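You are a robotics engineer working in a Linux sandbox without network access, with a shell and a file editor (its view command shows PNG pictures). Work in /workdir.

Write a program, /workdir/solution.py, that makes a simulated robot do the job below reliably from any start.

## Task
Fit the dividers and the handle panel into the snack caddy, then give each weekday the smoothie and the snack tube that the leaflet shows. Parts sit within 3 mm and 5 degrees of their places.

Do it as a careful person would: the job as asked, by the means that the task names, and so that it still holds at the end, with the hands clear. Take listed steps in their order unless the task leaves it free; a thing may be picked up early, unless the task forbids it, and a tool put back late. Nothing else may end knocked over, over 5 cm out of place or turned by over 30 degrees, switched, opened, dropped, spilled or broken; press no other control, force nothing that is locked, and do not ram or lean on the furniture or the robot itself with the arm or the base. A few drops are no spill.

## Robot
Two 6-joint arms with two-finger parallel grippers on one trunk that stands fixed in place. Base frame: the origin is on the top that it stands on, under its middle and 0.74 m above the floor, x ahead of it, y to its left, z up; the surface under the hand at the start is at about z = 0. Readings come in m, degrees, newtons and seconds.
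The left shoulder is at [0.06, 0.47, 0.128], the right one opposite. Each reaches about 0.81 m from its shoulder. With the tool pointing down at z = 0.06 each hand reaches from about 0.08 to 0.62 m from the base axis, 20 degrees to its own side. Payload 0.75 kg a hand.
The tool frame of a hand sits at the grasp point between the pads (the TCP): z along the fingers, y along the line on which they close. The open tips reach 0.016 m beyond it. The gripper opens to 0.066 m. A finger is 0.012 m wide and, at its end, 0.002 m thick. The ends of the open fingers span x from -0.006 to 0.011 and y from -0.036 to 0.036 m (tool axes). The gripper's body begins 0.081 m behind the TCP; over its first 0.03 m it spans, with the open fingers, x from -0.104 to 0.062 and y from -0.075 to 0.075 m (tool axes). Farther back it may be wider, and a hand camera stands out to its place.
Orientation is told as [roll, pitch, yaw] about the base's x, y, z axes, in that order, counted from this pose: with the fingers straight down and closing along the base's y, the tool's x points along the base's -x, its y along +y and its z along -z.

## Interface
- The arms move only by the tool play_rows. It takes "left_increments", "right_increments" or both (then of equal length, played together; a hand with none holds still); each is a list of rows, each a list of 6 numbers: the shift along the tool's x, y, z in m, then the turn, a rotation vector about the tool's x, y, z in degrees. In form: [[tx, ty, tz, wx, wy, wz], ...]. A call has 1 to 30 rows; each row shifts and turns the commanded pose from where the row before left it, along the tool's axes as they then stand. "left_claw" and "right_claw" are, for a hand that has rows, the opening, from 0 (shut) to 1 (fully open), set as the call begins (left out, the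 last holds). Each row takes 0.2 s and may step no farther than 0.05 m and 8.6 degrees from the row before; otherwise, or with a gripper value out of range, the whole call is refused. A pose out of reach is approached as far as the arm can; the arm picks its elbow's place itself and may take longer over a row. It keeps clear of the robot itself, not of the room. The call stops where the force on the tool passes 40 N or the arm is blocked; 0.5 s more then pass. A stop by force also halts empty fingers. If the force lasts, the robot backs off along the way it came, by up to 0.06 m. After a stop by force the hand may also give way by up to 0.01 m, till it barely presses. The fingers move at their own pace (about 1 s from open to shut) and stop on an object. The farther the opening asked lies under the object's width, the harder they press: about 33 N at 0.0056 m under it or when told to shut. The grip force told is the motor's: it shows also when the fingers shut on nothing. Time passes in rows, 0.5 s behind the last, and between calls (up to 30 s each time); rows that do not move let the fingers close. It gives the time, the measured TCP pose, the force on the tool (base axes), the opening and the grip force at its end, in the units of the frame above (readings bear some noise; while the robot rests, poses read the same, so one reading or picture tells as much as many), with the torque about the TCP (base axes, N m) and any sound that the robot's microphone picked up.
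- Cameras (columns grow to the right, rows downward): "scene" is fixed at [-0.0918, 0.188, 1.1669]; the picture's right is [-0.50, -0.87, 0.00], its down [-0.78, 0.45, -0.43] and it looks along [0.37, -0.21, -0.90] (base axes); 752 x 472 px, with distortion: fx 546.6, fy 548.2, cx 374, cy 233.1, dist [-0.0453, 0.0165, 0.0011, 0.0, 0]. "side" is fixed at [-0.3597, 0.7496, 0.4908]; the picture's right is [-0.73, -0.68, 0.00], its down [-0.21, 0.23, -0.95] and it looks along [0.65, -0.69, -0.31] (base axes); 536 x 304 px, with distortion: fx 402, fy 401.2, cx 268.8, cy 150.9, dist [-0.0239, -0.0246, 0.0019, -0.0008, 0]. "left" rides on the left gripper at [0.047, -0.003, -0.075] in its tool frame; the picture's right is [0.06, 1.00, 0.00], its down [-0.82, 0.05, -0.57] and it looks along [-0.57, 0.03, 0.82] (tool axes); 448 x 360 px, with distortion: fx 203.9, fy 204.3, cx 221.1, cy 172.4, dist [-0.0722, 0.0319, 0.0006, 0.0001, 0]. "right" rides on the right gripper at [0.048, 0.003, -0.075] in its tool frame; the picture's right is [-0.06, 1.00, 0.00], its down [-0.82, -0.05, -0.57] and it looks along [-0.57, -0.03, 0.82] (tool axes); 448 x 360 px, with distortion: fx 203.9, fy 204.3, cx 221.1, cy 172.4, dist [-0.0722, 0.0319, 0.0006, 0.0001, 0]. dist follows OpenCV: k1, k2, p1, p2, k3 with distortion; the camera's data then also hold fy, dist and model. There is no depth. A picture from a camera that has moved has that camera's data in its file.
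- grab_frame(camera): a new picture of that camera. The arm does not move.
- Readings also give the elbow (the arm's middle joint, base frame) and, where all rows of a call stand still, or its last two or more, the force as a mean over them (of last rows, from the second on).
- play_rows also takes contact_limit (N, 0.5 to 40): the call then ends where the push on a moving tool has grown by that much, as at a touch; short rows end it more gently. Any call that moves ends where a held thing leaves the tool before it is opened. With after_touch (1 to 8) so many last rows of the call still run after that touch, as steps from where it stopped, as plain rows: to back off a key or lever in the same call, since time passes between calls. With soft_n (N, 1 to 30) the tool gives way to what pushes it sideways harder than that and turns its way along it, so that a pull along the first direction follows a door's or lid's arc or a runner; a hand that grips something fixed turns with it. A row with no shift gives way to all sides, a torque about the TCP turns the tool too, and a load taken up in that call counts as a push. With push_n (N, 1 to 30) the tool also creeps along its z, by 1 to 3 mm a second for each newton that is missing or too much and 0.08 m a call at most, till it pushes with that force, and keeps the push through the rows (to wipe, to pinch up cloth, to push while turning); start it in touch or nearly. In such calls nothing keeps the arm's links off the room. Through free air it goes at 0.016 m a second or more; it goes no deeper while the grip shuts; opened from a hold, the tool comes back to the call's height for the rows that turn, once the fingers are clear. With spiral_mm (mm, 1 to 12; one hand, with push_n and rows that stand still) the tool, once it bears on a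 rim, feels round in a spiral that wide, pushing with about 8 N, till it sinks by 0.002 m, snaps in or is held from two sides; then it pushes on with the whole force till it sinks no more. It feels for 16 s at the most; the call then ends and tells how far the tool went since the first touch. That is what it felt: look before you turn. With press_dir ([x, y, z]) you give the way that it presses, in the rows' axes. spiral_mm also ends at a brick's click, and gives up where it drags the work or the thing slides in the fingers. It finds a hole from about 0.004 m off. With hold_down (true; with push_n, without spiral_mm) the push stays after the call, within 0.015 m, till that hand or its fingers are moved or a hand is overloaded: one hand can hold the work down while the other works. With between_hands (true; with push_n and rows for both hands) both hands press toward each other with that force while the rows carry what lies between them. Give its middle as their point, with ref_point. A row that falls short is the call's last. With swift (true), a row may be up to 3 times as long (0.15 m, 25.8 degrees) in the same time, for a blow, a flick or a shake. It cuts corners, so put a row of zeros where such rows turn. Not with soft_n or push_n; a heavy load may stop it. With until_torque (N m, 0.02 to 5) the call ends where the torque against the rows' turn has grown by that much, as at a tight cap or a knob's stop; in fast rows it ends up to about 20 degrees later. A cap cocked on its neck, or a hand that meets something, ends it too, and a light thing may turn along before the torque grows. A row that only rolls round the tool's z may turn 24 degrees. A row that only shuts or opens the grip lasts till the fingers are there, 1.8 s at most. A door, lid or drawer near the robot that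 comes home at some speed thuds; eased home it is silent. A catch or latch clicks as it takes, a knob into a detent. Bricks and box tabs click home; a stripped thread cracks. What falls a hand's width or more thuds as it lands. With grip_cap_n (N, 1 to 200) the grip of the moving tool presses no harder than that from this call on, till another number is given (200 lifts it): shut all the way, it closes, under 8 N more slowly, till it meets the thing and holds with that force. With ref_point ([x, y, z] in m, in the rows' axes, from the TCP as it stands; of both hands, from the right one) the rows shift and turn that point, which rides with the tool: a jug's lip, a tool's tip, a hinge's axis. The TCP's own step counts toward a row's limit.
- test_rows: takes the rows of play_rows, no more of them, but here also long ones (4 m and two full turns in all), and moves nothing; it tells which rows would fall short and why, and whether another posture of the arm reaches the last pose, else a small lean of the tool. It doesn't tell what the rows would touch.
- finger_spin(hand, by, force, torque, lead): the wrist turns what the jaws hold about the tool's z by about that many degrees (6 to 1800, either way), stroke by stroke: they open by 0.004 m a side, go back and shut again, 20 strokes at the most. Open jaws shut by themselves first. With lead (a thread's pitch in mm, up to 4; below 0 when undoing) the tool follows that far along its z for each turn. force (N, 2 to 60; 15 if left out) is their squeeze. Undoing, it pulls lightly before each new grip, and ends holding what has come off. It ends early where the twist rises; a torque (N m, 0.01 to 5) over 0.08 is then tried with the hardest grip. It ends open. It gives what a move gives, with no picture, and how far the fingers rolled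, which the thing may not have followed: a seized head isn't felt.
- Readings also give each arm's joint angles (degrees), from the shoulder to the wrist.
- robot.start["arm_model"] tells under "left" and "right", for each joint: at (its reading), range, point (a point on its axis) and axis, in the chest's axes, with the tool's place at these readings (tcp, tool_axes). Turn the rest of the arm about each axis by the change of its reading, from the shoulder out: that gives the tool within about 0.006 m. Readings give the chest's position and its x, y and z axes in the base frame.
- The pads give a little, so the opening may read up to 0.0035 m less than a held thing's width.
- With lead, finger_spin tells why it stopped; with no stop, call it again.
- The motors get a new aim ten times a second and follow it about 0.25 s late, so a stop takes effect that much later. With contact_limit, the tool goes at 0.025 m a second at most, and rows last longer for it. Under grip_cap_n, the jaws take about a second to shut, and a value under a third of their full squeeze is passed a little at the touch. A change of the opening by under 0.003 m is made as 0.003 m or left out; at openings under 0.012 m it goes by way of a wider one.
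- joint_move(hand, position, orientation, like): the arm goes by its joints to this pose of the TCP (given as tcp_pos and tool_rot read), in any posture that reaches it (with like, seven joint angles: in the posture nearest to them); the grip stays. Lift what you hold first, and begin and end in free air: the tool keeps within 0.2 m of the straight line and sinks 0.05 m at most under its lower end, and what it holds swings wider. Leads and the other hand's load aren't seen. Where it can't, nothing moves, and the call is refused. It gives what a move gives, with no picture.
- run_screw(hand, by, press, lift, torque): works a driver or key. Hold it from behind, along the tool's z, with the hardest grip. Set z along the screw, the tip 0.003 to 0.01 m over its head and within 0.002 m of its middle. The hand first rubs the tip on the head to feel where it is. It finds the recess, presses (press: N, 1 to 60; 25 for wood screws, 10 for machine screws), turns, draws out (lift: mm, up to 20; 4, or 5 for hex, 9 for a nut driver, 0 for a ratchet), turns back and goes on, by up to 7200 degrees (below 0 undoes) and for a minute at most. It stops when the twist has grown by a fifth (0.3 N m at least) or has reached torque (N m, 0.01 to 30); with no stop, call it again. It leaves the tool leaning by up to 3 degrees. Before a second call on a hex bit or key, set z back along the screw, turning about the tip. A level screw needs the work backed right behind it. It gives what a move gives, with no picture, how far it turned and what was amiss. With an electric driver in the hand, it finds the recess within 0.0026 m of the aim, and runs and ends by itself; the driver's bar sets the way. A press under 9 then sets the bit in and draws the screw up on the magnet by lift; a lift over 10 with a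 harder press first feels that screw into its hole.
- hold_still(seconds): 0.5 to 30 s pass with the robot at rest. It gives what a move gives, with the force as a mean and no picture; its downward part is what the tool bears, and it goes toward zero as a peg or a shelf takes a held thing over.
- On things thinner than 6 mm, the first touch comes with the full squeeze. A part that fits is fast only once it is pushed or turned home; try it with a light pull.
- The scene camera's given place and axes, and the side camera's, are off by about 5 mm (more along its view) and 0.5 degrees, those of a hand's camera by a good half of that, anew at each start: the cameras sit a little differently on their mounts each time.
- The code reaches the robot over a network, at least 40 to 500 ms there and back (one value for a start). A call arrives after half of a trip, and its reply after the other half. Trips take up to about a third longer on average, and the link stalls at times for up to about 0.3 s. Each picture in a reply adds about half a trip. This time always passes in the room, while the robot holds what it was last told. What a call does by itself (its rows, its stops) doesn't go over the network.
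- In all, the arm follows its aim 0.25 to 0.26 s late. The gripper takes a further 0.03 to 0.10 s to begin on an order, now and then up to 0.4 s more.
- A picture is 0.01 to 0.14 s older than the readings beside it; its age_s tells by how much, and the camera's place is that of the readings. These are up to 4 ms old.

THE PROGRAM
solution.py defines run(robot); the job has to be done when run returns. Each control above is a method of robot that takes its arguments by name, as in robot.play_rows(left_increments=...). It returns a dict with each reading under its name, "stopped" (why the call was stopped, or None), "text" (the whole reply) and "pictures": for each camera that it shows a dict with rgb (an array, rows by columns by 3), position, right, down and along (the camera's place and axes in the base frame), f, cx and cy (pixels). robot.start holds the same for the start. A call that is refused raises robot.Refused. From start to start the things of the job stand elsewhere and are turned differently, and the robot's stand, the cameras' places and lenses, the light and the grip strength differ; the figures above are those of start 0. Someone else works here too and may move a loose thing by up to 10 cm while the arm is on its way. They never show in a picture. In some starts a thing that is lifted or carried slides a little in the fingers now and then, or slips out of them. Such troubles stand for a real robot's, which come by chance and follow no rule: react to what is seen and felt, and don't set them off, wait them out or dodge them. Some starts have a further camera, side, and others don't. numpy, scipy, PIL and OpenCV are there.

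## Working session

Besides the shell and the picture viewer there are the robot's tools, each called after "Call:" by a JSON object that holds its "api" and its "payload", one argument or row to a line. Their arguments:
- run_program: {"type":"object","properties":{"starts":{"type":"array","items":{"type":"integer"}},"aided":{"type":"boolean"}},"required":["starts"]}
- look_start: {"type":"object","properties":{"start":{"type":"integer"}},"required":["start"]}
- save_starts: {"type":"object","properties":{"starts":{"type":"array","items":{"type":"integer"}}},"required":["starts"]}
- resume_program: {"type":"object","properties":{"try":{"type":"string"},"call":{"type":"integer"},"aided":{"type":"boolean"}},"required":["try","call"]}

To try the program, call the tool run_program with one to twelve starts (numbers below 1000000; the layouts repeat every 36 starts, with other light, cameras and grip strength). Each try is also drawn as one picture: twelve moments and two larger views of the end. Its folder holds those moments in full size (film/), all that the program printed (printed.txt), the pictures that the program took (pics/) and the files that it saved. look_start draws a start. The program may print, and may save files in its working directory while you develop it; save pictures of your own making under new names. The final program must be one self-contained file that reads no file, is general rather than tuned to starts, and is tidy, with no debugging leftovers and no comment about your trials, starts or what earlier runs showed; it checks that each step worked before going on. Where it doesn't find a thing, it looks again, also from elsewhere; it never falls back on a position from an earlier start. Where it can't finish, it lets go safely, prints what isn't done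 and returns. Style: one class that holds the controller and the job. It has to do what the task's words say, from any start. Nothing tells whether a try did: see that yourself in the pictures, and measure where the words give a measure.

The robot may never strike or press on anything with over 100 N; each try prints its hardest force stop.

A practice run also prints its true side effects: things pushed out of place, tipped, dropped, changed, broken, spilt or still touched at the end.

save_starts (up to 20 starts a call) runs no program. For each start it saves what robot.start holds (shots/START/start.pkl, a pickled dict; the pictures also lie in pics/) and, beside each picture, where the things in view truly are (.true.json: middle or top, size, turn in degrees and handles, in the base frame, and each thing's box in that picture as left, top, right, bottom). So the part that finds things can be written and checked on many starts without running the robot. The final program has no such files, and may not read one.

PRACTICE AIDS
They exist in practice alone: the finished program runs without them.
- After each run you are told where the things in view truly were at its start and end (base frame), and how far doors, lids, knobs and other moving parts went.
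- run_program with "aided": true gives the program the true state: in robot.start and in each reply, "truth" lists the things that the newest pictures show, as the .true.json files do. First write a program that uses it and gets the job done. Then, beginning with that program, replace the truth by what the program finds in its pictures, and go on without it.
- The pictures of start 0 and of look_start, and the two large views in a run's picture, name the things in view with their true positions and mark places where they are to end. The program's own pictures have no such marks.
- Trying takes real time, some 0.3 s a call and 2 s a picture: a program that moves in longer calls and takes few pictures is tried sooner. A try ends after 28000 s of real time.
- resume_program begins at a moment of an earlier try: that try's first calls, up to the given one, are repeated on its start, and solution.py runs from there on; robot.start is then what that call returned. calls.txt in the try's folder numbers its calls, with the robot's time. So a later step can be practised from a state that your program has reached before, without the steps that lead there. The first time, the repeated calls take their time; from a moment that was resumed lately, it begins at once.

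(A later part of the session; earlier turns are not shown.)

```bash
cd /workdir && cat src/60_parts.py; cat lg.sh
```

```text
    # ------------------------------------------------------------ moving the caddy

    def bring_caddy(self, suits):
        """Slides the caddy, if need be, to the place nearest to its own that suits(place, with a margin or not)."""
        shifts = np.array([(x, y, yaw) for x in np.arange(-10, 6) * 0.015 for y in np.arange(-4, 11) * 0.015
                           for yaw in np.arange(-9, 10) * 10.0])
        for _ in range(3):
            places = self.home + shifts[np.argsort(shifted(0, shifts))]
            if suits(self.x[SLOT["caddy"]], False):
                return
            points = np.vstack([self.obstacles("caddy", *self.contents()).points] + [
                apply(self.frame(name), edge_points(FIXTURES[name])) for name in self.found & {"rack", "board"}])
            points = points[points[:, 2] < RIM]
            suited = (place for place in places if self.way_is_free(place, points) and suits(place, True))
            if not any(self.slide_caddy(place) for place in suited):
                break
        raise RuntimeError("the caddy cannot be brought to a suitable place")

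    def contents(self):
        return [thing for thing in self.things() if thing.on == "caddy"]

    def way_is_free(self, goal, points):
        gaps = [(abs(apply(inv(flat_pose(*place)), points)[:, :2]) - (LENGTH, WIDTH)).max(1).min()
                for place in np.linspace(self.x[SLOT["caddy"]], goal, 7)]
        return min(gaps[1:]) > min(gaps[0] - 0.002, 0.008)

    def slide_caddy(self, goal):
        """Pinches a wall and slides the caddy to the goal (x, y, yaw); False if no hand can."""
        stations = [flat_pose(*place) for place in np.linspace(self.x[SLOT["caddy"]], goal, 7)]
        inside, outside = self.obstacles("caddy"), self.obstacles("caddy", *self.contents())
        for grip in wall_grips():
            for hand, arm in self.arms.items():
                way = [reach(arm.chain, T @ grip, 5) for T in (raised(stations[0], 0.05), *stations)]
                if (not self.held(hand) and all(q is not None for q in way) and abs(np.diff(way, axis=0)).max() < 60
                        and gripper_gap(stations[0] @ grip, 0.028, inside) > 0.003
                        and all(gripper_gap(T @ grip, 0.028, outside) > 0.005 for T in stations)):
                    self.drag(hand, grip, goal)
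                    return True
        return False

    def drag(self, hand, grip, goal):
        self.park(OTHER[hand])
        for camera in islice(self.caddy_views(hand, 55), 1):
            self.check("caddy", camera)
        self.travel(hand, raised(self.frame("caddy") @ grip, 0.05), 0.028)
        self.check("caddy", self.snap(hand))
        self.settle(hand, raised(self.frame("caddy") @ grip, 0.035), 0.0015)
        self.move(hand, self.frame("caddy") @ grip)
        if self.grip(hand, 0) < WALL - 0.002:
            raise RuntimeError("the fingers have missed the caddy's wall")
        start = self.x[SLOT["caddy"]]
        count = int(np.linalg.norm((goal - start) / (0.008, 0.008, 3))) + 2
        try:
            self.trace(hand, [flat_pose(*place) @ grip for place in np.linspace(start, goal, count)[1:]])
        finally:
            T = self.frame(hand) @ inv(grip)
            self.doubt("caddy", (0.005, 0.005, 4), (*T[:2, 3], goal[2] + wrap(bearing(T[:, 0]) - goal[2])))
        self.grip(hand, 0.028)
        self.move(hand, raised(self.frame(hand), 0.05))
        self.check("caddy", self.snap(hand))
        self.park(hand)

    # ------------------------------------------------------------ dividers and panel

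    def assemble(self):
        for part in self.parts:
            if part.on in ("base", None):
                self.fetch_fallen(part)
            if part.on == "caddy":
                continue
            self.bring_caddy(self.suits_assembly)
            hand, grip, seat = self.seat_plan(part, self.free_seats(part)[0], self.frame("caddy"), 3)
            if part.on == "rack":
                self.pick_plate(part, hand, grip)
            self.post_observer(OTHER[hand], self.frame("caddy") @ seat, grip)
            self.seat_plate(part, hand, seat)

    def free_seats(self, part):
        """The seats that are left for a part, those far from the right hand's camera first."""
        if part.size is PANEL:
            return SEATS[4:]
        taken, shoulder = [other.T[0, 3] for other in self.contents()], self.arms["right"].chain.shoulder
        seats = [seat for seat in SEATS[:4] if all(abs(seat[0, 3] - x) > 0.01 for x in taken)]
        return sorted(seats, key=lambda seat: -np.linalg.norm((self.frame("caddy") @ seat)[:3, 3] - shoulder))

    def pick_poses(self, part, hand, grip):
        """Of the two poses that stand for a plate, as its faces are alike, those in which a hand reaches that grip."""
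        turns = (self.place(part), self.place(part) @ flat_pose(0, 0, 180))
        return [T for T in turns if reach(self.arms[hand].chain, T @ grip) is not None]

    def plate_holds(self, part):
        """The hands and grips by which a part is held or may be taken."""
        if part.on in HANDS:
            return [(part.on, part.taken.grip)]
        if part.on == "rack":
            return [("left", grip) for grip in plate_grips(part.size)]
        obstacles = self.obstacles(part)
        return [(hand, grip) for hand, grip in product(HANDS, plate_grips(part.size) + bar_grips())
                if any(gripper_gap(T @ grip, 0.025, obstacles) > -0.001 for T in self.pick_poses(part, hand, grip))]

    def seat_plan(self, part, seat, caddy, room):
        """The best hand and grip for a seat, and the seat turned to suit them; None if no arm has that much room."""
        plans = []
        for (hand, grip), turned in product(self.plate_holds(part), (seat, seat @ flat_pose(0, 0, 180))):
            chain, tool = self.arms[hand].chain, caddy @ turned @ grip
            least = min(joint_room(chain, solve(chain, raised(tool, height))) for height in (0, RIM + 0.01))
            if least > room:
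                plans.append((min(least, 25) - 0.5 * (180 - tilt(grip)) + 20 * (hand == "left"), hand, grip, turned))
        return max(plans, key=lambda plan: plan[0])[1:] if plans else None

    def suits_assembly(self, place, margin):
        """Whether the seats that are left are within reach, with room for the gripper."""
        caddy, tools = flat_pose(*place), []
        for part in [part for part in self.parts if part.on != "caddy"][:1] + self.parts[4:]:
            for seat in self.free_seats(part):
                plan = self.seat_plan(part, seat, caddy, 14 if margin else 4)
                if not plan:
                    return False
                tools.append(caddy @ plan[2] @ plan[1])
        obstacles = self.obstacles("caddy", *self.parts)
        return all(gripper_gap(T, 0.02, obstacles) > (0.008 if margin else 0.002) for T in tools)

    def post_observer(self, hand, seat, grip):
        """Puts a hand's camera where it sees the face of a plate in that seat, away from the hand with that grip."""
        def drawback(azimuth):
            behind_other = max(0, np.cos(np.radians(azimuth - normal)) * grip[1, 2])
            return abs(abs(wrap(azimuth - normal, 180)) - 35) + 0.3 * abs(azimuth - ahead) + 100 * behind_other

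        target, normal = seat[:3, 3] + (0, 0, 0.06), bearing(seat[:, 1])
        ahead = bearing(target - self.arms[hand].chain.shoulder)
        azimuths = sorted(ahead + np.arange(-60, 61, 10), key=drawback)
        for elevation in (38, 50):
            for camera in self.lookouts(hand, target, azimuths, elevation, 0.3):
                return self.check("caddy", camera)
        raise RuntimeError("there is no room to watch the caddy")

    def pick_plate(self, part, hand, grip):
        def poised(gap):
            tool = self.place(part) @ grip
            return raised(tool, gap) if part.on == "rack" else tool @ pose((0, 0, -gap))

        def look():
            if part.on == "rack":
                self.check("rack", self.snap(hand))
            elif not self.look_at_focus(self.snap(hand)):
                raise RuntimeError(f"the {part.name} is not where it was")

        obstacles, turns = self.obstacles(part), self.pick_poses(part, hand, grip)
        if not turns:
            raise RuntimeError(f"the {part.name} is out of reach")
        best = max(turns, key=lambda T: gripper_gap(T @ grip, 0.025, obstacles))
        self.attend(part, np.multiply(PANEL_SPREAD, 0.6 * (part.on != "rack")), T=inv(self.frame(part.on)) @ best)
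        self.travel(hand, poised(0.05), 0.025)
        look()
        self.settle(hand, poised(0.03), 0.002)
        look()
        self.move(hand, poised(0))
        self.settle(hand, poised(0), 0.0012)
        self.grasp(hand, grip, part.size.thickness if abs(grip[1, 1]) > 0.5 else BAR)

    def fetch_fallen(self, part):
        """Takes the panel up again after it has slipped out, unless it has dropped into its seat."""
        sightings = (self.spot_panel(part, camera) and self.inspect_panel(part) for camera in self.views())
        if part.size is not PANEL or not any(sightings):
            raise RuntimeError(f"the {part.name} is lost")
        seat = self.frame("caddy") @ SEATS[4]
        if apart(self.place(part), seat) > 0.005:
            plan = self.seat_plan(part, SEATS[4], self.frame("caddy"), -99)
            if not plan:
                raise RuntimeError("the panel has fallen out of reach")
            self.pick_plate(part, *plan[:2])
            self.park(part.on)
        else:
            self.attend(part, np.zeros(6), "caddy", SEATS[4])
            self.confirm(part, HANDS[:1], SEATED, 0.003)

    def spot_panel(self, part, camera):
        """Searches a picture for the panel, standing where it belongs or toppled anywhere; notes its pose."""
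        pixels = np.dstack(np.meshgrid(*map(np.arange, camera.size))).reshape(-1, 2)
        table = self.outside("table", *TABLE, on_level(camera, pixels, 0.02)).reshape(camera.rgb.shape[:2]) < 0
        shown = table & (depth_map(camera, self.cover(camera, "caddy", *self.parts)) > 2)
        dark = np.float32(shown * np.clip(5 * (self.white[camera.name][0] - camera.channels[..., 0] - 0.75), 0, 1))
        poses = [self.frame("rack") @ RACK_PLACES[4]]
        poses += [raised(self.frame("caddy") @ SEATS[4], lift) for lift in (0, 0.02, 0.04)]
        poses += fall_guesses(camera, dark, True) + fall_guesses(camera, dark, False)
        cover = self.cover(camera, part)
        fit = max((fit_panel(camera, T, cover) for T in poses), key=lambda fit: fit.merit * fit.score)
        if fit.score < SURE_SCORE or fit.support < 35:
            return False
        self.attend(part, PANEL_SPREAD, "base", fit.T)
        return True

    def inspect_panel(self, part):
        """Whether the nearer hand's camera also sees the fallen panel."""
        target = apply(self.place(part), PANEL_MIDDLE[:3, 3])
        ways = {hand: target - arm.chain.shoulder for hand, arm in self.arms.items()}
        hand = min(HANDS, key=lambda hand: np.linalg.norm(ways[hand]) - 0.1 * (hand == "left"))
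        azimuths = bearing(ways[hand]) + np.array([0, 30, -30])
        self.park(OTHER[hand])
        seen = any(self.spot_panel(part, camera) for camera in self.lookouts(hand, target, azimuths, 60, 0.27))
        self.park(hand)
        return seen

    def watch(self, hands, turn=3.0):
        """Looks at the caddy and at the held thing, which may have turned by about so much; True if that is seen."""
        self.loosen((0.002, 0.0001, 0.002, 0.1, turn, 0.1))
        cameras = [self.snap(hand) for hand in hands]
        self.check("caddy", *cameras)
        return any([self.look_at_focus(camera) for camera in cameras])

    def heights(self, part, seat):
        """How high the two lower corners of a plate are over its seat."""
        corners = [(side * part.size.length, 0, 0) for side in (-1, 1)]
        return apply(inv(self.frame("caddy") @ seat) @ self.place(part), corners)[:, 2]

    def lower_plate(self, part, seat, start, end, rounds, sway):
        """Lowers the held plate over its seat while it circles and twists a little, so that it does not bind."""
        poses = []
        for share in np.linspace(0, 1, 8 * rounds + 1)[1:]:
            angle, size = 2 * np.pi * rounds * share, sway * min(1, 4 * (1 - share))
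            yaw = np.degrees(size * np.sin(1.5 * angle) / part.size.length)
            wobble = flat_pose(size * np.cos(angle), size * np.sin(angle), yaw)
            poses.append(self.over(part.on, self.frame("caddy") @ seat @ wobble, start + share * (end - start)))
        self.trace(part.on, poses)

    def seat_plate(self, part, hand, seat):
        hands = (OTHER[hand], hand)
        if self.focus is not part:
            self.attend(part, np.zeros(6))
        self.travel(hand, self.over(hand, self.frame("caddy") @ seat, DEPTH + 0.014))
        for sway in (0.001, 0.0018, 0.0024, 0.003, 0.0024):
            for height in (0.005, 0.004):
                self.watch(hands)
                self.settle(hand, self.over(hand, self.frame("caddy") @ seat, DEPTH + height))
            self.lower_plate(part, seat, DEPTH + 0.001, DEPTH - 0.009, 2, sway)
            if self.watch(hands[:1]) and self.heights(part, seat).max() < DEPTH - 0.0045:
                break
            self.move(hand, raised(self.frame(hand), 0.014), free=False)
        else:
            raise RuntimeError(f"the {part.name} does not enter its grooves")
        self.move(hand, self.over(hand, self.frame("caddy") @ seat, -0.002), 0.004, free=False)
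        self.check("caddy", *map(self.snap, hands))
        for _ in range(3):
            if self.heights(part, seat).max() < 0.0025:
                break
            self.lower_plate(part, seat, self.heights(part, seat).mean(), -0.004, 2, 0.0012)
            self.watch(hands)
        else:
            raise RuntimeError(f"the {part.name} does not go down in its grooves")
        self.release(hand, "caddy", seat, 0.03)
        self.confirm(part, hands, SEATED, 0.003)

    def confirm(self, thing, hands, spread, tolerance):
        """Makes sure that a thing that has been let go sits where it belongs in the caddy."""
        T = thing.T
        for cameras in chained([[self.snap(hand) for hand in hands]], zip(islice(self.caddy_views(hands[0], 62), 3))):
            try:
                self.check("caddy", *cameras)
            except RuntimeError:
                self.seek("caddy")
                continue
            self.attend(thing, spread)
            seen = any([self.look_at_focus(camera, 0.5) for camera in cameras])
            height = self.place(thing)[2, 3] - T[2, 3]
            self.attend(thing, np.zeros(6), T=T)
            if seen and height < tolerance:
                return
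        self.lose(thing)
        raise RuntimeError(f"the {thing.name} does not sit in its place")
#!/bin/bash
# lg.sh run from to [all]
awk -v a=$2 -v b=$3 '$1>=a && $1<=b' /workdir/runs/$1/log.txt | if [ -z "$4" ]; then grep -v -E '^ *[0-9]+     (obs [0-9]+ [a-z ]+ e[0-9]+  |go|grip)'; else cat; fi | sed -E 's/ +/ /g; s/\[ /[/g; s/ \]/]/g' | cut -c1-150
```

```bash
cd /workdir && ./lg.sh 036_start949470 740 1080 | head -190
```

```text
 742 survey 166 right str:2 apr:4 unknown []
 760 foot [-2.5 7.5 130.] tilt 1.5
 762 foot [-1.2 5.6 63.5] tilt 0.3
 764 foot [-0.7 -0.8 57.] tilt 0.4
 766 foot [0.1 1.4 33.4] tilt 0.1
 769 foot [0.4 0.9 6.8]
 770 foot [1.1 1. 0.9]
 771 foot [0.2 -0.3 1.]
 771 foot [0.2 -0.2 0.9]
 773 rest 173 [0.2 0.5]
 776 confirmed
 776 MOVE apricot tube right -20 gaps [22. 17.7] (array([150., -110.]), 0)
 790 survey 175 right apr:5 unknown []
 812 MOVE apricot tube left 10 gaps [22. 2.] cell
 826 survey 178 left apr:4 unknown []
 844 find caddy 180 True [248.5 6.5] 183.1
 844 foot [1.4 -5.4 138.] tilt 0.9
 850 find caddy 181 True [248. 10.3] 182.8
 850 foot [-1.3 -5.8 60.1] tilt 1.3
 858 find caddy 182 True [247.7 12.3] 182.8
 858 foot [0.9 -3.5 54.8] tilt 1.1
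 866 obs 183 left e324 FAILED 0.48/246 [0. 0. 0.] [0. 0. 0.]
 866 find caddy 183 True [251.4 -0.7] 183.0
 866 TROUBLE RuntimeError('the caddy is not where it was')
 879 find caddy 184 True [251.6 5.9] 183.2
 879 STEP fill cpu 178
 879 survey 185 scene unknown []
 879 MOVE apricot tube left 10 gaps [22. 2.] cell
 889 find caddy 186 True [248.9 9.5] 183.3
 889 foot [0.2 -5.9 133.7] tilt 0.4
 895 find caddy 187 True [248.5 13.4] 183.1
 895 foot [1.1 -6.9 62.4] tilt 1.0
 901 find caddy 188 True [248.2 13.6] 183.1
 901 foot [0.9 -1.7 56.1] tilt 0.5
 910 find caddy 189 True [246.7 14.4] 183.5
 910 foot [0.6 0.4 37.6] tilt 0.5
 916 foot [-3.2 3.5 9.6]
 917 foot [-2.2 2.7 2.]
 918 foot [-0.2 1. 2.]
 919 foot [-0.5 0.5 0.5]
 919 obs 190 left e324 FAILED 0.59/340 [0. 0. 0.] [0. 0. 0.]
 919 find caddy 190 True [249.7 1.8] 183.7
 919 TROUBLE RuntimeError('the caddy is not where it was')
 933 find caddy 191 True [249.4 12.6] 183.2
 933 STEP fill cpu 204
 933 survey 192 scene unknown []
 933 MOVE apricot tube left 10 gaps [22. 22.] (array([140., 110.]), 0)
 958 MOVE apricot tube left 20 gaps [22. 1.9] cell
 962 survey 194 left apr:5 unknown []
 979 find caddy 196 True [249.1 9.] 183.3
 979 foot [-5.4 -5.4 140.8] tilt 2.7
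 984 foot [2.1 -10.7 60.3] tilt 0.4
 987 foot [-0.1 1.3 56.6] tilt 0.7
 990 foot [1.7 -1.3 34.2] tilt 0.7
 992 foot [-1.3 -2.5 5.7]
 993 foot [-0.8 -1.4 -0.3]
 994 foot [-2.1 -1.5 1.5]
 996 foot [0.4 -0.8 1.3]
 996 foot [-0.5 1.2 2.1]
 997 foot [-0.7 -1.4 1.8]
 998 foot [0.9 -0.3 1.3]
 998 foot [1. 1.3 1.6]
 1000 foot [0.5 -1.1 0.6]
 1000 foot [0.6 -0.6 0.6]
 1002 rest 203 [0.1 0.3]
 1005 find caddy 204 True [249.6 3.3] 183.6
 1005 confirmed
 1014 END cpu 227 BAD 15 rai 3.2/0; pis 3.2/0 worst 2.2
```

```bash
cd /workdir && cat src/50_robot.py
```

```text
# ---------------------------------------------------------------- the estimate
# One Kalman filter holds how the joints' readings and the cameras' mounts err, where the fixtures stand, and how
# the one thing in focus lies off its noted pose. "slack" is the part of a joint's error that changes as it moves.

HANDS, OTHER = ("left", "right"), {"left": "right", "right": "left"}
FIXTURES = {"table": slab_shape(*TABLE, 0.0), "leaflet": leaflet_shape(), "rack": rack_shape(), "caddy": caddy_shape(),
            "board": slab_shape(*BOARD, BOARD_TOP)}
FOOTPRINTS = {"leaflet": (SHEET[:2], (0, 0.3)), "rack": RACK, "caddy": ((-LENGTH, LENGTH), (-WIDTH, WIDTH))}
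SLACK = np.array([0.12, 0.15, 0.15, 0.45, 0.45, 0.5])
ARM_SPREADS = {"": (0.8, 0.8, 0.8, 1.7, 1.7, 2.7), " slack": SLACK, " mount": (0.002, 0.002, 0.004, 0.25, 0.25, 0.25)}
SPREADS = {hand + part: spread for hand in HANDS for part, spread in ARM_SPREADS.items()}
SPREADS.update({name: (0.05, 0.05, 5) for name in FIXTURES}, table=(0.05, 0.05, 0.3),
               scene=(0.006, 0.006, 0.01, 0.6, 0.6, 0.6), focus=(0.001, 0.001, 0.001, 1, 1, 1))
SCALE = np.concatenate(list(SPREADS.values()))
SLOT = dict(zip(SPREADS, np.split(np.arange(len(SCALE)), np.cumsum([len(s) for s in SPREADS.values()]))))
LEAD_COV = np.tile(np.diag([0.04, 0.015]), (6, 1, 1))
MODEL_ERROR = np.array([0.0002, 0.0002, 0.0003, 0.12, 0.12, 0.08])
GOOD_SCORE, ITEM_SCORE, SURE_SCORE, EMPTY, SLID, GENTLE = 0.45, 0.54, 0.58, 0.0012, 0.004, 14
SEATED = (0.0005, 0.0005, 0.002, 0.2, 1.5, 0.2)
STRICTNESS = ((1, 0.003), (4, 0.003), (4, -0.002), (4, -0.007), (4, -0.012))


class CaddyJob:
    """Controls both arms and does the job with them."""

    def __init__(self, robot):
        self.robot, self.reading = robot, robot.start
        self.troubles = (RuntimeError, np.linalg.LinAlgError, robot.Refused)
        self.x, self.cov = np.zeros(len(SCALE)), np.diag(SCALE ** 2)
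        self.arms = {}
        for hand in HANDS:
            chain = make_chain(robot.start["arm_model"][hand], np.array(robot.start["chest position"]))
            T, camera = self.read_pose(hand), make_camera(robot.start["pictures"][hand])
            self.arms[hand] = Record(chain=chain, q=solve(chain, T), command=T, adrift=True, mount=inv(T) @ camera.T,
                                     lead=np.zeros((6, 2)), lead_cov=LEAD_COV.copy())
        self.scene = make_camera(robot.start["pictures"]["scene"]).T
        self.parts = [Record(name="divider" if index < 4 else "handle panel", size=DIVIDER if index < 4 else PANEL,
                             shape=divider_shape() if index < 4 else panel_shape(), on="rack", T=place)
                      for index, place in enumerate(RACK_PLACES)]
        self.items, self.found, self.white, self.focus, self.home = [], set(), {}, None, np.zeros(3)

    # ------------------------------------------------------------ where things are

    def read_pose(self, hand):
        turn = Rotation.from_euler("xyz", self.reading[hand + "_tool_rot"], degrees=True)
        return pose(self.reading[hand + "_tcp_pos"], turn.as_matrix() @ DOWN)

    def opening(self, hand):
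        return max(self.reading[hand + "_opening"], 0.0)

    def joints(self, hand, x=None):
        x = self.x if x is None else x
        return self.arms[hand].q + x[SLOT[hand]] + x[SLOT[hand + " slack"]]

    def frame(self, name, x=None):
        """The pose of a tool ("left"), a camera ("left camera"), a fixture or the base."""
        x = self.x if x is None else x
        owner, _, camera = name.partition(" ")
        if owner in HANDS:
            T = forward(self.arms[owner].chain, self.joints(owner, x))
            return T @ self.arms[owner].mount @ twist(x[SLOT[owner + " mount"]]) if camera else T
        if owner == "scene":
            return self.scene @ twist(x[SLOT["scene"]])
        return np.eye(4) if owner == "base" else flat_pose(*x[SLOT[owner]])

    def place(self, thing, x=None):
        """A thing's pose T is noted in the frame that it is on."""
        x = self.x if x is None else x
        T = self.frame(thing.on, x) @ thing.T
        return T @ twist(x[SLOT["focus"]]) if thing is self.focus else T

    def attend(self, thing, spread, on=None, T=None):
        """Makes a thing the one in focus, with that spread; it may go with another frame from now on."""
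        if self.focus:
            self.focus.T = self.focus.T @ twist(self.x[SLOT["focus"]])
        self.doubt("focus", spread, np.zeros(6))
        self.focus, on = thing, on or thing.on
        thing.T, thing.on = inv(self.frame(on)) @ self.place(thing) if T is None else T, on

    def lose(self, thing):
        thing.on, thing.stray = None, True

    def held(self, hand):
        return next((thing for thing in self.parts + self.items if thing.on == hand), None)

    def doubt(self, name, spread, value=None):
        """Widens a part of the estimate; with a value, it starts afresh from that."""
        slot = SLOT[name]
        if value is not None:
            self.x[slot], self.cov[slot], self.cov[:, slot] = value, 0, 0
        self.cov[slot, slot] += np.square(spread)

    def loosen(self, spread):
        """The held thing in focus may have slid and turned by that spread about the middle of the pads.
        A plate that is held by its edges may also have tipped."""
        T, slot = inv(PADS) @ self.focus.T, SLOT["focus"]
        spread = np.add(spread, (0, 0, 0, 2 * abs(T[1, 2]), 0, 0))
        J = jacobian(lambda v: untwist(inv(T) @ twist(v) @ T), np.zeros(6), spread)
        self.cov[np.ix_(slot, slot)] += J @ J.T

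    def things(self, *but):
        """The parts and the items whose places are known."""
        return [thing for thing in self.parts + self.items
                if thing.on in (*self.found, *HANDS, "base") and not any(thing is other for other in but)]

    def outside(self, name, xs, ys, points):
        """How far the points lie outside a rectangle that is given in a fixture's axes; below zero, inside."""
        local = apply(inv(self.frame(name)), np.c_[points[:, :2], np.zeros(len(points))])[:, :2]
        return (abs(local - (np.mean(xs), np.mean(ys))) - (np.ptp(xs) / 2, np.ptp(ys) / 2)).max(1)

    def free_room(self, points, but=None):
        """How far places on the table are from its edge, the robot, the leaflet, the rack and the caddy."""
        rooms = [np.linalg.norm(points[:, :2] - arm.chain.shoulder[:2], axis=1) - FOOT for arm in self.arms.values()]
        rooms += [self.outside(name, *FOOTPRINTS[name], points) for name in FOOTPRINTS if name in self.found - {but}]
        rooms += [np.linalg.norm(points[:, :2], axis=1) - MAST, -self.outside("table", *TABLE, points)]
        return np.min(rooms, axis=0)

    def room_for(self, name, points):
        """Above zero where a fixture may be; the board is under the snacks."""
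        if name != "board":
            return self.free_room(points, name)
        middle = np.median([item.T[:2, 3] for item in self.items if item.on == "base"], axis=0)
        return np.minimum(self.free_room(points) - 0.01, 0.27 - np.linalg.norm(points[:, :2] - middle, axis=1))

    def ground(self, points):
        """The height on which an item would rest at each place; nan where there can be none."""
        return np.where(self.free_room(points) > 0.008, BOARD_TOP * (self.outside("board", *BOARD, points) < 0), np.nan)

    def points_on(self, thing):
        return apply(self.place(thing), edge_points(thing.shape))

    def obstacles(self, *but):
        """All that a gripper must keep off: points on the things and on the robot, and the walls."""
        clouds = [self.points_on(thing) for thing in self.things(*but) if thing.on not in HANDS]
        sheet = [(x, -0.006, z) for x in np.linspace(*SHEET[:2], 29) for z in np.linspace(*SHEET[2:], 21)]
        for name, points in (("caddy", edge_points(caddy_shape())), ("leaflet", apply(SHEET_POSE, sheet))):
            if name in self.found and name not in but:
                clouds.append(apply(self.frame(name), points))
        for z in np.arange(0, 0.45, 0.02):
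            clouds.append(ring(MAST if z < 0.03 else 0.03, z))
            foot = ring(FOOT if z < 0.03 else 0.06, z, 24)
            clouds += [foot + arm.chain.shoulder * (1, 1, 0) for arm in self.arms.values()]
        x, y, _ = self.x[SLOT["table"]]
        return Record(points=np.vstack(clouds), far_wall=x + TABLE[0][1] - 0.006, right_wall=y + TABLE[1][0] + 0.006)

    # ------------------------------------------------------------ looking

    def snap(self, name):
        """A new picture, with the robot and what it holds as its cover."""
        camera = make_camera(self.robot.grab_frame(camera=name)["pictures"][name])
        camera.name, camera.T = name + " camera", self.frame(name + " camera")
        return camera

    def cover(self, camera, *but):
        """What may hide something in a picture, in the camera's axes."""
        shape, back = new_shape(), inv(self.frame(camera.name))
        for hand, arm in self.arms.items():
            if camera.name.startswith(hand):
                fingers = gripper_shape(round(self.opening(hand) * 1000), False, 0.0015)
                add_shape(shape, fingers, back @ self.frame(hand))
            else:
                add_shape(shape, arm_shape(arm.chain, self.joints(hand), self.opening(hand)), back)
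        for thing in self.things(*but):
            add_shape(shape, thing.shape, back @ self.place(thing), edges=False)
        for name in self.found & {"caddy", "leaflet"} - set(filter(lambda other: isinstance(other, str), but)):
            add_shape(shape, FIXTURES[name], back @ self.frame(name), edges=False)
        return shape

    def observe(self, camera, shape, where, cover=None, needed=GOOD_SCORE):
        """Fits a shape, which the estimate x puts at where(x), to a picture.
        A good and credible fit corrects the estimate."""
        def seen(x):
            return inv(self.frame(camera.name, x)) @ where(x)

        expected = seen(self.x)
        H = jacobian(lambda x: untwist(inv(expected) @ seen(x)), self.x, SCALE) / SCALE
        prior = H @ self.cov @ H.T
        wide = 2 * prior + np.diag((2 * MODEL_ERROR) ** 2)
        shrink = np.minimum(1, np.repeat([0.018, 5.0], 3) / np.sqrt(np.diag(wide)))
        root = np.linalg.cholesky(wide * np.outer(shrink, shrink))
        fit = search([make_sight(camera, shape, lambda z: expected @ twist(root @ z), cover)], np.ones(6))
        if fit.score < needed or fit.support < 12:
            return None
        vague = np.linalg.inv(np.linalg.inv(fit.cov) - 0.999 * np.eye(6))
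        noise = 3 * root @ vague @ root.T + np.diag(MODEL_ERROR ** 2)
        news = root @ vague @ np.linalg.solve(fit.cov, fit.x)
        if news @ np.linalg.solve(prior + noise, news) > 25:
            return None
        gain = self.cov @ H.T @ np.linalg.inv(prior + noise)
        self.x = self.x + gain @ news
        keep = np.eye(len(SCALE)) - gain @ H
        self.cov = keep @ self.cov @ keep.T + gain @ noise @ gain.T
        camera.T = self.frame(camera.name)
        return fit

    def assembly(self, name, camera):
        """A fixture's shape with the parts that stand in it, and what may hide them."""
        shape, own = add_shape(new_shape(), FIXTURES[name], np.eye(4)), [part for part in self.parts if part.on == name]
        for part in own:
            add_shape(shape, part.shape, part.T)
        return shape, self.cover(camera, name, *own)

    def look_at(self, name, camera):
        shape, cover = self.assembly(name, camera)
        return self.observe(camera, shape, lambda x: self.frame(name, x), cover)

    def find(self, name, camera):
        """Searches the whole picture for a fixture."""
        shape, cover = self.assembly(name, camera)
        spread, turns = (0.005, 0.005, 2.0), 180 if name in ("caddy", "board") else 360
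        if name == "table":
            places, spread = [(0.33, 0.0, 0.0)], (0.05, 0.05, 0.6)
        elif name == "leaflet":
            places, spread = leaflet_places(camera, cover, self.frame("table")[0, 3] + TABLE[0][1]), (0.008, 0.025, 2.0)
        else:
            level = {"rack": BOARD_TOP + DIVIDER.height, "caddy": RIM, "board": BOARD_TOP}[name]
            places = likely_places(camera, shape, level, cover, lambda points: self.room_for(name, points), turns)
        former = self.x[SLOT[name]]
        fits = [fit_place(camera, shape, (x, y, former[2] + wrap(yaw - former[2], turns)), spread, cover)
                for x, y, yaw in places]
        if name in self.found:
            fits.append(fit_place(camera, shape, former, spread, cover))
            fits[-1].merit *= 1.15
        fit = max(fits, key=lambda fit: fit.merit, default=None)
        if not fit or fit.score < GOOD_SCORE or fit.support < 25:
            return False
        place = fit.place * (1, 1, name != "table")
        self.doubt(name, SPREADS[name], place)
        if name == "caddy" and (name not in self.found or shifted(former, place) > 0.02):
            self.home = self.home + place - former
        self.found.add(name)
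        self.arms["right"].chain.wall = self.x[SLOT["table"]][1] + TABLE[1][0]
        if self.look_at(name, camera):
            return True
        # A clear sighting that is not credible shows that the camera's own place is known less well than thought.
        owner = camera.name.split()[0]
        if fit.score > SURE_SCORE:
            self.doubt(owner, SPREADS[owner])
        return bool(self.look_at(name, camera))

    def look_at_focus(self, camera, needed=GOOD_SCORE):
        thing, shape = self.focus, self.focus.shape
        if thing.size in (SMOOTHIE, TUBE):
            eye = apply(inv(self.place(thing)), camera.T[:3, 3])
            shape, needed = round_shape(thing.size, eye), max(needed, ITEM_SCORE)
        return self.observe(camera, shape, lambda x: self.place(thing, x), self.cover(camera, thing), needed)

    def survey(self, camera):
        """Looks for the loose items in a picture and notes their poses; gives those that it has seen."""
        shares, offers, taken = colour_shares(camera.channels, self.white[camera.name]), [], []
        if any(item.stray for item in self.items):
            self.look_at("caddy", camera)
        for kind in KINDS:
            loose = [item for item in self.items if item.name == kind and item.on in ("base", None)]
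            offers += self.offers(camera, shares, loose) if loose else []
        for offer in sorted(offers, key=lambda offer: -offer.worth):
            if offer.worth > 0.75 and not any(clash(offer, other) for other in taken):
                self.note(offer.item, offer.T, offer.clarity)
                taken.append(offer)
        return [offer.item for offer in taken]

    def note(self, item, T, clarity):
        """Notes where a loose item is, and how clearly it has been seen there at best. It may be in its own cell."""
        item.clarity = max(clarity, item.clarity) if item.on and apart(T, item.T) < 0.03 else clarity
< truncated lines 267-285 >
...elf, seen):
        """A sighting counts for less where it is far from both the board and the caddy."""
        way = min(np.linalg.norm(seen.T[:2, 3] - self.x[SLOT[name]][:2]) for name in ("board", "caddy"))
        return seen.worth - np.interp(way, (0.25, 0.42), (0, 0.25))

    def stray_sightings(self, paint, loose, noted):
        """An item that has gone astray may also stand in an empty cell, or lie or lean on something."""
        tree = KDTree(self.obstacles(*loose).points)

        def height(stances):
            along = np.linspace(-0.3, 0.3, 4)[:, None] * paint.size.height
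            cores = stances[:, None, :3] + stance_axes(stances)[:, None] * along
            room = np.minimum(tree.query(cores, distance_upper_bound=0.02)[0], cores[..., 2]).min(1)
            return np.where((room > 0.5 * paint.size.radius) & (stances[:, 2] < 0.14), stances[:, 2], np.nan)

        cells = [self.cell_pose(item) for item in self.items if item.on != "caddy"]
        shares = paint_match(paint, np.array([stance_of(paint.size, T) for T in cells]), 0.4)[1]
        found = [sighting(paint, share, T, True) for share, T in zip(shares, cells) if share > 0.1]
        found += [sighting(paint, *guess, False) for guess in item_guesses(paint, height, False, 4, noted)]
        return [seen for seen in found if seen.outline > 0.62]

    def surprise(self, item, T):
        """What speaks against finding an item in the pose T: that it was elsewhere, or that it was missed there."""
        missed, way = sum(apart(T, other) < 0.03 for other in item.missed), apart(T, item.T)
        elsewhere = min(3 * way, 0.22) + (way > 0.16) * np.clip(item.clarity - 0.9, 0, 0.4)
        return 0.15 * missed + (elsewhere if item.on else 0.15)

    def lookouts(self, hand, target, azimuths, elevation, distance):
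        """Takes a hand's camera to places from which it sees the target clear of the fingers; gives its pictures."""
        arm, obstacles = self.arms[hand], self.obstacles()
        for azimuth in azimuths:
            view = rot("z", azimuth) @ rot("y", elevation)[:, 0]
            T = tool_pose(np.subtract(target, distance * view), azimuth, 75 - elevation) @ pose(-arm.mount[:3, 3])
            if reach(arm.chain, T) is not None and gripper_gap(T, FULL_OPENING, obstacles) > 0.02:
                self.travel(hand, T, FULL_OPENING)
                yield self.snap(hand)

    def hand_views(self, hand):
        """A hand's pictures of its side of the table."""
        shoulder = self.arms[hand].chain.shoulder
        for azimuth in np.sign(-shoulder[1]) * np.array([35, 70, 0]):
            yield from self.lookouts(hand, shoulder * (1, 1, 0) + 0.38 * rot("z", azimuth)[:, 0], [azimuth], 68, 0.35)

    def caddy_views(self, hand, elevation, side=90):
        """A hand's pictures of the caddy, first from before a long wall (side 90) or a short one (side 0)."""
        x, y, yaw = self.x[SLOT["caddy"]]
        ahead = bearing((x, y) - self.arms[hand].chain.shoulder[:2])
        azimuths = sorted(ahead + np.arange(-75, 76, 15),
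                          key=lambda azimuth: abs(wrap(azimuth - yaw - side, 180)) + 0.5 * abs(azimuth - ahead))
        return self.lookouts(hand, (x, y, 0.03), azimuths[:6], elevation, 0.28)

    def views(self):
        """Pictures of the table from ever more places."""
        for hand in HANDS:
            self.park(hand)
        yield self.snap("scene")
        for hand in ("right", "left"):
            for camera in () if self.held(hand) else self.hand_views(hand):
                yield self.snap("scene")
                yield camera
            self.park(hand)

    def seek(self, name):
        if not any(self.find(name, camera) for camera in self.views()):
            raise RuntimeError(f"the {name} is nowhere to be seen")

    def shows(self, name, camera):
        """Whether enough of a fixture's noted place is in a picture."""
        shape, cover = self.assembly(name, camera)
        sight = make_sight(camera, shape, lambda _: inv(camera.T) @ self.frame(name), cover)
        sample_edges(sight, None)
        return sight.weights.sum() > 50

    def check(self, name, *cameras):
        """Takes a closer look at a fixture, which may have been nudged or moved."""
        cameras = [camera for camera in cameras if self.shows(name, camera)] or [self.snap("scene")]
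        self.doubt(name, (0.001, 0.001, 0.5))
        fits = [self.look_at(name, camera) for camera in cameras]
        if any(fit and fit.score > SURE_SCORE for fit in fits):
            return
        x, cov = self.x.copy(), self.cov.copy()
        if not any(self.find(name, camera) for camera in cameras):
            self.x, self.cov = x, cov
            if any(fits):
                return
        elif shifted(x[SLOT[name]], self.x[SLOT[name]]) < 0.012:
            return
        # Either it has been moved, or the cameras' places are known less well than thought.
        for owner in ("scene", *HANDS):
            self.doubt(owner, np.multiply(SPREADS[owner], 0.5))
        raise RuntimeError(f"the {name} is not where it was")

    # ------------------------------------------------------------ moving

    def take(self, reading):
        """Takes over a new reading; a joint that has moved has a new slack."""
        self.reading = reading
        for hand, arm in self.arms.items():
            told = np.delete(reading[hand + "_joint angles"], 2) * arm.chain.signs
            q = solve(arm.chain, self.read_pose(hand), told)
            q = told if q is None or abs(q - told).max() > 3 else q
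            keep, slot = np.exp(-abs(q - arm.q) / [10, 10, 10, 3, 3, 3]), SLOT[hand + " slack"]
            self.x[slot] *= keep
            self.cov[slot] *= keep[:, None]
            self.cov[:, slot] *= keep
            self.doubt(hand + " slack", SLACK * np.sqrt(1 - keep ** 2))
            arm.lead_cov += np.diag([0.015, 0.002]) * min(1.0, 0.03 + abs(q - arm.q)[:3].max() / 30)
            arm.q = q

    def anchor(self, hand):
        """A move by the joints to where the tool is, after which the commanded pose is known exactly.
        The joints' lead is learnt anew from there."""
        arm, T = self.arms[hand], self.read_pose(hand)
        turn, q = Rotation.from_matrix(T[:3, :3] @ DOWN).as_euler("xyz", degrees=True), solve(arm.chain, T)
        like = np.insert((arm.q if q is None else q) * arm.chain.signs, 2, 0.0)
        with suppress(self.robot.Refused):
            self.take(self.robot.joint_move(hand=hand, position=T[:3, 3].tolist(), orientation=turn.tolist(),
                                            like=like.tolist()))
            arm.command, arm.adrift, arm.lead, arm.lead_cov = T, False, np.zeros((6, 2)), LEAD_COV.copy()

    def follow(self, hand, way, opening=None, free=True, **options):
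        """Plays a way of true joint angles, leading each joint by its sag and friction.
        In free air, the lead is corrected by how the joints have followed."""
        arm = self.arms[hand]
        error, q, sense, rows = self.joints(hand) - arm.q, arm.q, np.zeros(6), []
        for goal in way:
            moves = abs(goal - error - q) > 0.04
            sense, q = np.where(moves, np.sign(goal - error - q), sense), np.where(moves, goal - error, q)
            sag, band = give(arm.chain, q)
            led = forward(arm.chain, q - sag + arm.lead[:, 0] + sense * (band + arm.lead[:, 1]))
            for aim in between(arm.command, led, 0.048, 8.3):
                rows.append(untwist(inv(arm.command) @ aim).tolist())
                arm.command = aim
        rows.append([0.0] * 6)
        if opening is not None:
            options[hand + "_claw"] = float(np.clip(opening / FULL_OPENING, 0, 1))
        for first in range(0, len(rows), 30):
            self.take(self.robot.play_rows(**{hand + "_increments": rows[first:first + 30]}, **options))
            if self.reading["stopped"]:
                arm.command, arm.adrift = self.read_pose(hand), True
                raise RuntimeError(f"the {hand} arm reports: {self.reading['stopped'].partition(';')[0]}")
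        if self.held(hand) and self.opening(hand) < max(EMPTY, self.held(hand).taken.width - SLID):
            raise RuntimeError(f"the {self.held(hand).name} has slipped")
        miss = q - arm.q
        if free and abs(miss).max() > 2:
            arm.adrift = True
        elif free:
            H = np.c_[np.ones(6), sense]
            spread = np.einsum("jab,jb->ja", arm.lead_cov, H)
            gain = spread * (abs(sense) / ((spread * H).sum(1) + 0.012))[:, None]
            arm.lead += gain * miss[:, None]
            arm.lead_cov -= gain[:, :, None] * spread[:, None, :]

    def move(self, hand, T, step=0.015, **options):
        """Straight to the tool pose T."""
        way = straight_way(self.arms[hand].chain, self.joints(hand), T, step)
        self.follow(hand, way[1:] or way, **options)
        if self.arms[hand].adrift:
            raise RuntimeError(f"the {hand} arm does not get to its goal")

    def settle(self, hand, T, tolerance=0.0009, tries=3):
        """Goes on correcting till the tool is at T; its height matters less."""
        for _ in range(tries):
            now = self.frame(hand)
            shift, turn = (now - T)[:3, 3] * [1, 1, 0.35], untwist(inv(T) @ now)[3:]
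            if max(np.linalg.norm(shift), np.linalg.norm(turn) * 0.0014) < tolerance:
                break
            self.move(hand, T)

    def grip(self, hand, opening, force=200):
        """Moves the fingers alone; gives the opening at which they come to rest."""
        orders = {hand + "_increments": [[0.0] * 6], hand + "_claw": min(opening / FULL_OPENING, 1.0)}
        self.take(self.robot.play_rows(**orders, grip_cap_n=force))
        return self.opening(hand)

    def grasp(self, hand, grip, width, force=200, lift=0.03):
        """Shuts the fingers on the thing in focus, in whose axes the tool has the pose grip, and lifts it a little."""
        thing = self.focus
        if not -0.005 < self.grip(hand, 0, force) - width < 0.002 or self.opening(hand) < EMPTY:
            raise RuntimeError(f"the fingers have missed the {thing.name}")
        thing.taken = Record(width=self.opening(hand), force=force, grip=grip, on=thing.on, T=thing.T)
        thing.stray = False
        askew = untwist(inv(self.frame(hand)) @ self.place(thing) @ grip)
        self.attend(thing, np.zeros(6), hand, twist(askew * (1, 0, 1, 0, 1, 0)) @ inv(grip))
        self.loosen((0.0015, 0.0002, 0.0015, 0.3, 1.5, 0.3))
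        self.move(hand, raised(self.frame(hand), lift), 0.008, free=False)

    def over(self, hand, T, height):
        """The tool pose that puts the held thing that high over the pose T."""
        return raised(T, height) @ inv(self.place(self.held(hand))) @ self.frame(hand)

    def set_down(self, hand, on, T, opening):
        """Lets go of the held thing in the pose T, which is given in the frame on."""
        thing, goal = self.held(hand), self.frame(on) @ T
        if self.focus is not thing:
            self.attend(thing, np.zeros(6))
        self.travel(hand, self.over(hand, goal, 0.03))
        self.loosen((0.002, 0.0001, 0.002, 0.1, 4, 0.1))
        self.look_at_focus(self.snap(hand))
        self.settle(hand, self.over(hand, goal, 0.02), 0.002)
        self.move(hand, self.over(hand, goal, -0.001), 0.004, free=False)
        self.release(hand, on, T, opening)

    def release(self, hand, on, T, opening):
        """Opens the fingers, notes where that leaves the held thing, and gets clear of it:
        up, or back if a finger is under it."""
        self.attend(self.held(hand), np.zeros(6), on, T)
        self.grip(hand, opening, self.focus.taken.force)
        tool = self.frame(hand)
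        self.move(hand, raised(tool, 0.05) if abs(tool[2, 1]) < 0.7 else tool @ pose((0, 0, -0.04)), 0.01, free=False)

    def put_back(self, hand):
        """Takes the held thing back to where it was picked up, with the hand as it was then."""
        taken = self.held(hand).taken
        self.attend(self.held(hand), np.zeros(6), T=inv(taken.grip))
        self.set_down(hand, taken.on, taken.T, taken.width + 0.012)

    def trace(self, hand, poses, **options):
        """Through tool poses that lie close together, in touch with something."""
        way = [self.joints(hand)]
        for T in poses:
            q = solve(self.arms[hand].chain, T, way[-1])
            way.append(way[-1] if q is None else q)
        self.follow(hand, way[1:], free=False, **options)

    def travel(self, hand, T, opening=None, making_way=False):
        """Up, over everything on the table and down to the tool pose T; the other arm makes way if need be."""
        arm, obstacles = self.arms[hand], self.obstacles()
        height = 0.27 if self.held(hand) else 0.19
        down = self.way_down(hand, T, height - T[2, 3])
        for _ in range(3):
            up = way_aloft(arm.chain, self.joints(hand), height)
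            if arm.adrift:
                if len(up) > 1:
                    self.follow(hand, up, free=False)
                self.anchor(hand)
                up = [self.joints(hand)]
            swing = swung_way(arm.chain, [up[-1], down[0]], height)
            gaps = [gripper_gap(forward(arm.chain, q), FULL_OPENING, obstacles) for q in (up[-1], *swing)]
            if min(gaps) < min(0.012, gaps[0], gaps[-1]):
                middle = solve(arm.chain, self.park_pose(hand))[:5]
                stops = [up[-1], np.r_[middle, up[-1][5]], np.r_[middle, down[0][5]], down[0]]
                swing = swung_way(arm.chain, stops, height)
            if not making_way and self.meets_other(hand, up + swing + down):
                self.travel(OTHER[hand], self.park_pose(OTHER[hand]), making_way=True)
            self.follow(hand, up[1:] + swing + ([] if arm.adrift else down[1:]), opening, free=not arm.adrift)
            if not arm.adrift:
                return
        raise RuntimeError(f"the {hand} arm does not get to its goal")

    def meets_other(self, hand, way):
        other = arm_balls(self.arms[OTHER[hand]].chain, self.joints(OTHER[hand]))
        gaps = [ball_gap(arm_balls(self.arms[hand].chain, q), other) for q in way]
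        return min(gaps) < min(0, gaps[0] - 0.003)

    def way_down(self, hand, T, height):
        """The joints by which the tool comes down to the pose T from that much higher."""
        chain = self.arms[hand].chain
        if joint_room(chain, solve(chain, T)) < -3:
            raise RuntimeError(f"a place is out of the {hand} arm's reach")
        return way_aloft(chain, solve(chain, T), T[2, 3] + height)[::-1]

    def park_pose(self, hand):
        shoulder = self.arms[hand].chain.shoulder
        return tool_pose((shoulder[0] + 0.24, shoulder[1], 0.3), 0, 10)

    def park(self, hand):
        way = untwist(inv(self.park_pose(hand)) @ self.frame(hand))
        if self.arms[hand].adrift or abs(way[:3]).max() > 0.02 or abs(way[3:]).max() > 10:
            self.travel(hand, self.park_pose(hand))
```

```bash
cd /workdir && cat exp/dbg.py | head -150; ./lg.sh 036_start949470 380 740 | grep -v foot | head -90
```

```text
import pickle, time, traceback, re
np.set_printoptions(precision=2,suppress=True,linewidth=200)
def _overlay(cam,sight,x,s=1.5):
    im=np.clip((cam.rgb[...,::-1]/255.)**0.75*255,0,255).astype(np.uint8)
    im=cv2.resize(im,None,fx=s,fy=s,interpolation=cv2.INTER_CUBIC)
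    sample_edges(sight,x);o,st=colour_steps(cam,sight.pixels,sight.normals,sight.polarity,3)
    for p,m in zip(sight.pixels,(st*np.exp(-0.5*(o/0.9)**2)).max(1)):
        cv2.circle(im,tuple((((p+0.5)*s-0.5)*8).astype(int)),6,(0,255,0) if m>0.4 else (0,0,255),-1,cv2.LINE_AA,3)
    return im
def _mm(v): return (np.asarray(v)*1e3).round(1)
class Dbg(CaddyJob):
    n=0;truth=None;calls=0
    def log(self,*a): print('%5.0f'%self.reading['time_s'],*a,flush=True,file=open('log.txt','a'))
    def state(self): return dict(state={k:v for k,v in self.__dict__.items() if k not in('robot','reading','truth','troubles')},reading={k:v for k,v in self.reading.items() if k not in('pictures',)})
    def snap(self,name):
        r=self.robot.grab_frame(camera=name);self.truth=r.get('truth')
        class R:
            def grab_frame(s,camera): return r
        robot,self.robot=self.robot,R()
        c=super().snap(name);self.robot=robot
        self.n+=1;c.n=self.n
        pic=dict(r['pictures'][name]);pic['rgb']=cv2.imencode('.png',pic['rgb'])[1]
        pickle.dump(dict(pic=pic,name=name,truth=self.truth,**self.state()),open('s%03d.pkl'%self.n,'wb'))
        return c
    def observe(self,camera,shape,where,cover=None,needed=GOOD_SCORE):
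        before=inv(self.frame(camera.name))@where(self.x)
        global search
        real,got=search,[]
        def spy(*a,**k): got.append(real(*a,**k));return got[-1]
        search=spy
        try: fit=super().observe(camera,shape,where,cover,needed)
        finally: search=real
        after=inv(self.frame(camera.name))@where(self.x)
        d=untwist(inv(before)@after)
        self.log('    obs',camera.n,camera.name[:5],'e%d'%len(shape.edges),'%s %.2f/%d'%('' if fit else 'FAILED',got[0].score,got[0].support),_mm(d[:3]),d[3:].round(1))
        return fit
    def follow(self,hand,way,*a,**k):
        T=forward(self.arms[hand].chain,way[-1]);e=self.joints(hand)-self.arms[hand].q
        try: super().follow(hand,way,*a,**k)
        finally:
            N=forward(self.arms[hand].chain,self.arms[hand].q+e)
            self.log('    go',hand,len(way),(T[:3,3]*1e3).round(0),'miss',_mm(N[:3,3]-T[:3,3]),untwist(inv(T)@N)[3:].round(1),'F',self.reading[hand+'_wrist_force'],'ADRIFT' if self.arms[hand].adrift else '','o%.1f'%(self.opening(hand)*1e3))
    def grip(self,hand,*a,**k):
        w=super().grip(hand,*a,**k);self.log('    grip',hand,np.round(a,4),'->',w,self.reading[hand+'_grip_force']);return w
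    def find(self,name,camera):
        r=super().find(name,camera);self.log('  find',name,camera.n,r,_mm(self.x[SLOT[name]][:2]),self.x[SLOT[name]][2].round(1));return r
    def survey(self,camera):
        old=[(i.on,i.T) for i in self.items];r=super().survey(camera)
        self.log('  survey',camera.n,camera.name[:5],*['%s%s:%s'%(i.name[:3],'/%.0f/'%tilt(i.T) if tilt(i.T)%90>0.1 else '_' if tilt(i.T)>45 else '!' if i.on=='caddy' else '','%.0f'%(apart(i.T,T)*1e3) if on else 'new%s'%(i.T[:2,3]*1e3).round(0)) for i,(on,T) in zip(self.items,old) if any(i is o for o in r)],'unknown',[i.name[:3] for i in self.items if not i.on],*['%s?%.2f'%(i.name[:3],i.clarity) for i in self.items if i.on=='base' and i.clarity<1.15]);return r
    def heights(self,part,seat):
        h=super().heights(part,seat);d=untwist(inv(self.frame('caddy')@seat)@self.place(part))
        self.log('  heights',_mm(h),'off',_mm(d[:2]),d[3:].round(1));return h
    def put_back(self,hand): self.log('PUTBACK');print('%.0f put back'%self.reading['time_s']);return super().put_back(hand)
    def watch(self,hands,*a):
        r=super().watch(hands,*a);t=self.focus
        if hasattr(t,'cell'):
            P=inv(self.cell_pose(t))@self.place(t);self.log('  foot',_mm(P[:3,3]),'tilt %.1f'%tilt(P))
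        return r
    def off_middle(self,item):
        r=super().off_middle(item)
        if item.on=='caddy':
            self.log('  rest',self.n,_mm((inv(self.cell_pose(item))@self.place(item))[:2,3]))
            if r>=0.002: print('%.0f regrip %.1f'%(self.reading['time_s'],r*1e3))
        else: self.log('  foot',_mm((inv(self.cell_pose(item))@self.place(item))[:3,3]))
        return r
    def meets_other(self,hand,way):
        r=super().meets_other(hand,way);other=arm_balls(self.arms[OTHER[hand]].chain,self.joints(OTHER[hand]))
        g=np.array([ball_gap(arm_balls(self.arms[hand].chain,q),other) for q in way])
        if g.min()<0.02: self.log('  armgap',hand,_mm([g[0],g.min(),g[-1]]),r)
        if r: print('%.0f make way %.0f'%(self.reading['time_s'],g.min()*1e3))
        return r
    def confirm(self,*a):
        super().confirm(*a);self.log('  confirmed')
    def strip_contrast(self,*a):
        r=super().strip_contrast(*a);self.log('  strip',a[1],r);return r
    def read_plan(self,camera):
        r=super().read_plan(camera);self.log('  plan',r and [k[:3] for k in r]);return r
    def choose_move(self):
        item,m=super().choose_move()
        self.log('MOVE',*((item.name,m[0].hand,m[0].grip.lean,'gaps',_mm([m[0].gap,m[1].gap]),'cell' if m[2].role=='cell' else (_mm(m[2].T[:2,3]),round(tilt(m[2].T)))) if item else ('none',)));return item,m
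    def drag(self,hand,grip,goal):
        self.log('DRAG',hand,_mm((goal-self.home)[:2]),(goal-self.home)[2]);super().drag(hand,grip,goal);self.log('  dragged, off',_mm((self.x[SLOT['caddy']]-goal)[:2]),(self.x[SLOT['caddy']]-goal)[2].round(1))
    def pick_plate(self,part,hand,grip): self.log('PICK',part.name,hand,round(180-tilt(grip)));return super().pick_plate(part,hand,grip)
    def seat_plate(self,part,hand,seat): self.log('SEAT',_mm(seat[0,3]));return super().seat_plate(part,hand,seat)
    def spot_panel(self,part,camera):
        r=super().spot_panel(part,camera);t=[(t['centre'],t['yaw'],t['tilt']) for t in self.truth or () if 'panel' in t['name']]
        self.log('  panel',camera.n,camera.name[:5],r,*((_mm(apply(part.T,(0,0,.0625))).round(),round(bearing(part.T[:,0])),round(tilt(part.T))) if r else ()),t);return r
    def persist(self,step,tries):
        def logged():
            self.log('STEP',step.__name__,'cpu %.0f'%time.process_time());pickle.dump(self.state(),open('at_%s.pkl'%step.__name__,'wb'))
            try: return step()
            except Exception as e:
                self.log('TROUBLE',repr(e)[:200]);print('%.0f'%self.reading['time_s'],end=' ');raise
        return super().persist(logged,tries)
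 411 rest 109 [0.8 0.8]
 414 confirmed
 414 MOVE mango smoothie right 0 gaps [22. 10.] cell
 419 survey 111 right man:1 pis:1 cas:4 alm:3 unknown []
 450 rest 119 [0.3 1.4]
 453 confirmed
 453 MOVE pistachio tube right 10 gaps [22. 4.9] cell
 460 survey 121 right str_:3 pis:2 cas:3 unknown []
 500 rest 129 [0.4 -0.5]
 503 confirmed
 503 MOVE cashew tube right 10 gaps [22. 10.7] cell
 511 survey 131 right cas:3 alm:2 unknown []
 547 rest 139 [-1.1 1.1]
 550 find caddy 140 True [248.9 1.8] 183.4
 550 confirmed
 550 MOVE raisin tube right -10 gaps [22. 12.6] cell
 565 survey 141 right str_:2 apr:4 rai:2 alm:1 unknown []
 584 find caddy 143 True [249. 2.8] 183.5
 607 rest 149 [1.4 -0.]
 610 confirmed
 610 MOVE almond tube right -10 gaps [13.7 9.4] cell
 623 survey 151 right alm:4 unknown []
 652 rest 158 [0.8 0.8]
 654 confirmed
 654 MOVE strawberry smoothie right -90 gaps [22. 22.] (array([365.4, -284.6]), 90)
 672 survey 160 right str_:2 unknown []
 690 obs 162 right e104 FAILED 0.54/85 [0. 0. 0.] [0. 0. 0.]
 697 MOVE strawberry smoothie right -52 gaps [22. 22.] (array([270., -310.]), 0)
 710 survey 163 right str_:2 unknown []
 735 MOVE strawberry smoothie right 10 gaps [22. 10.5] cell
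```

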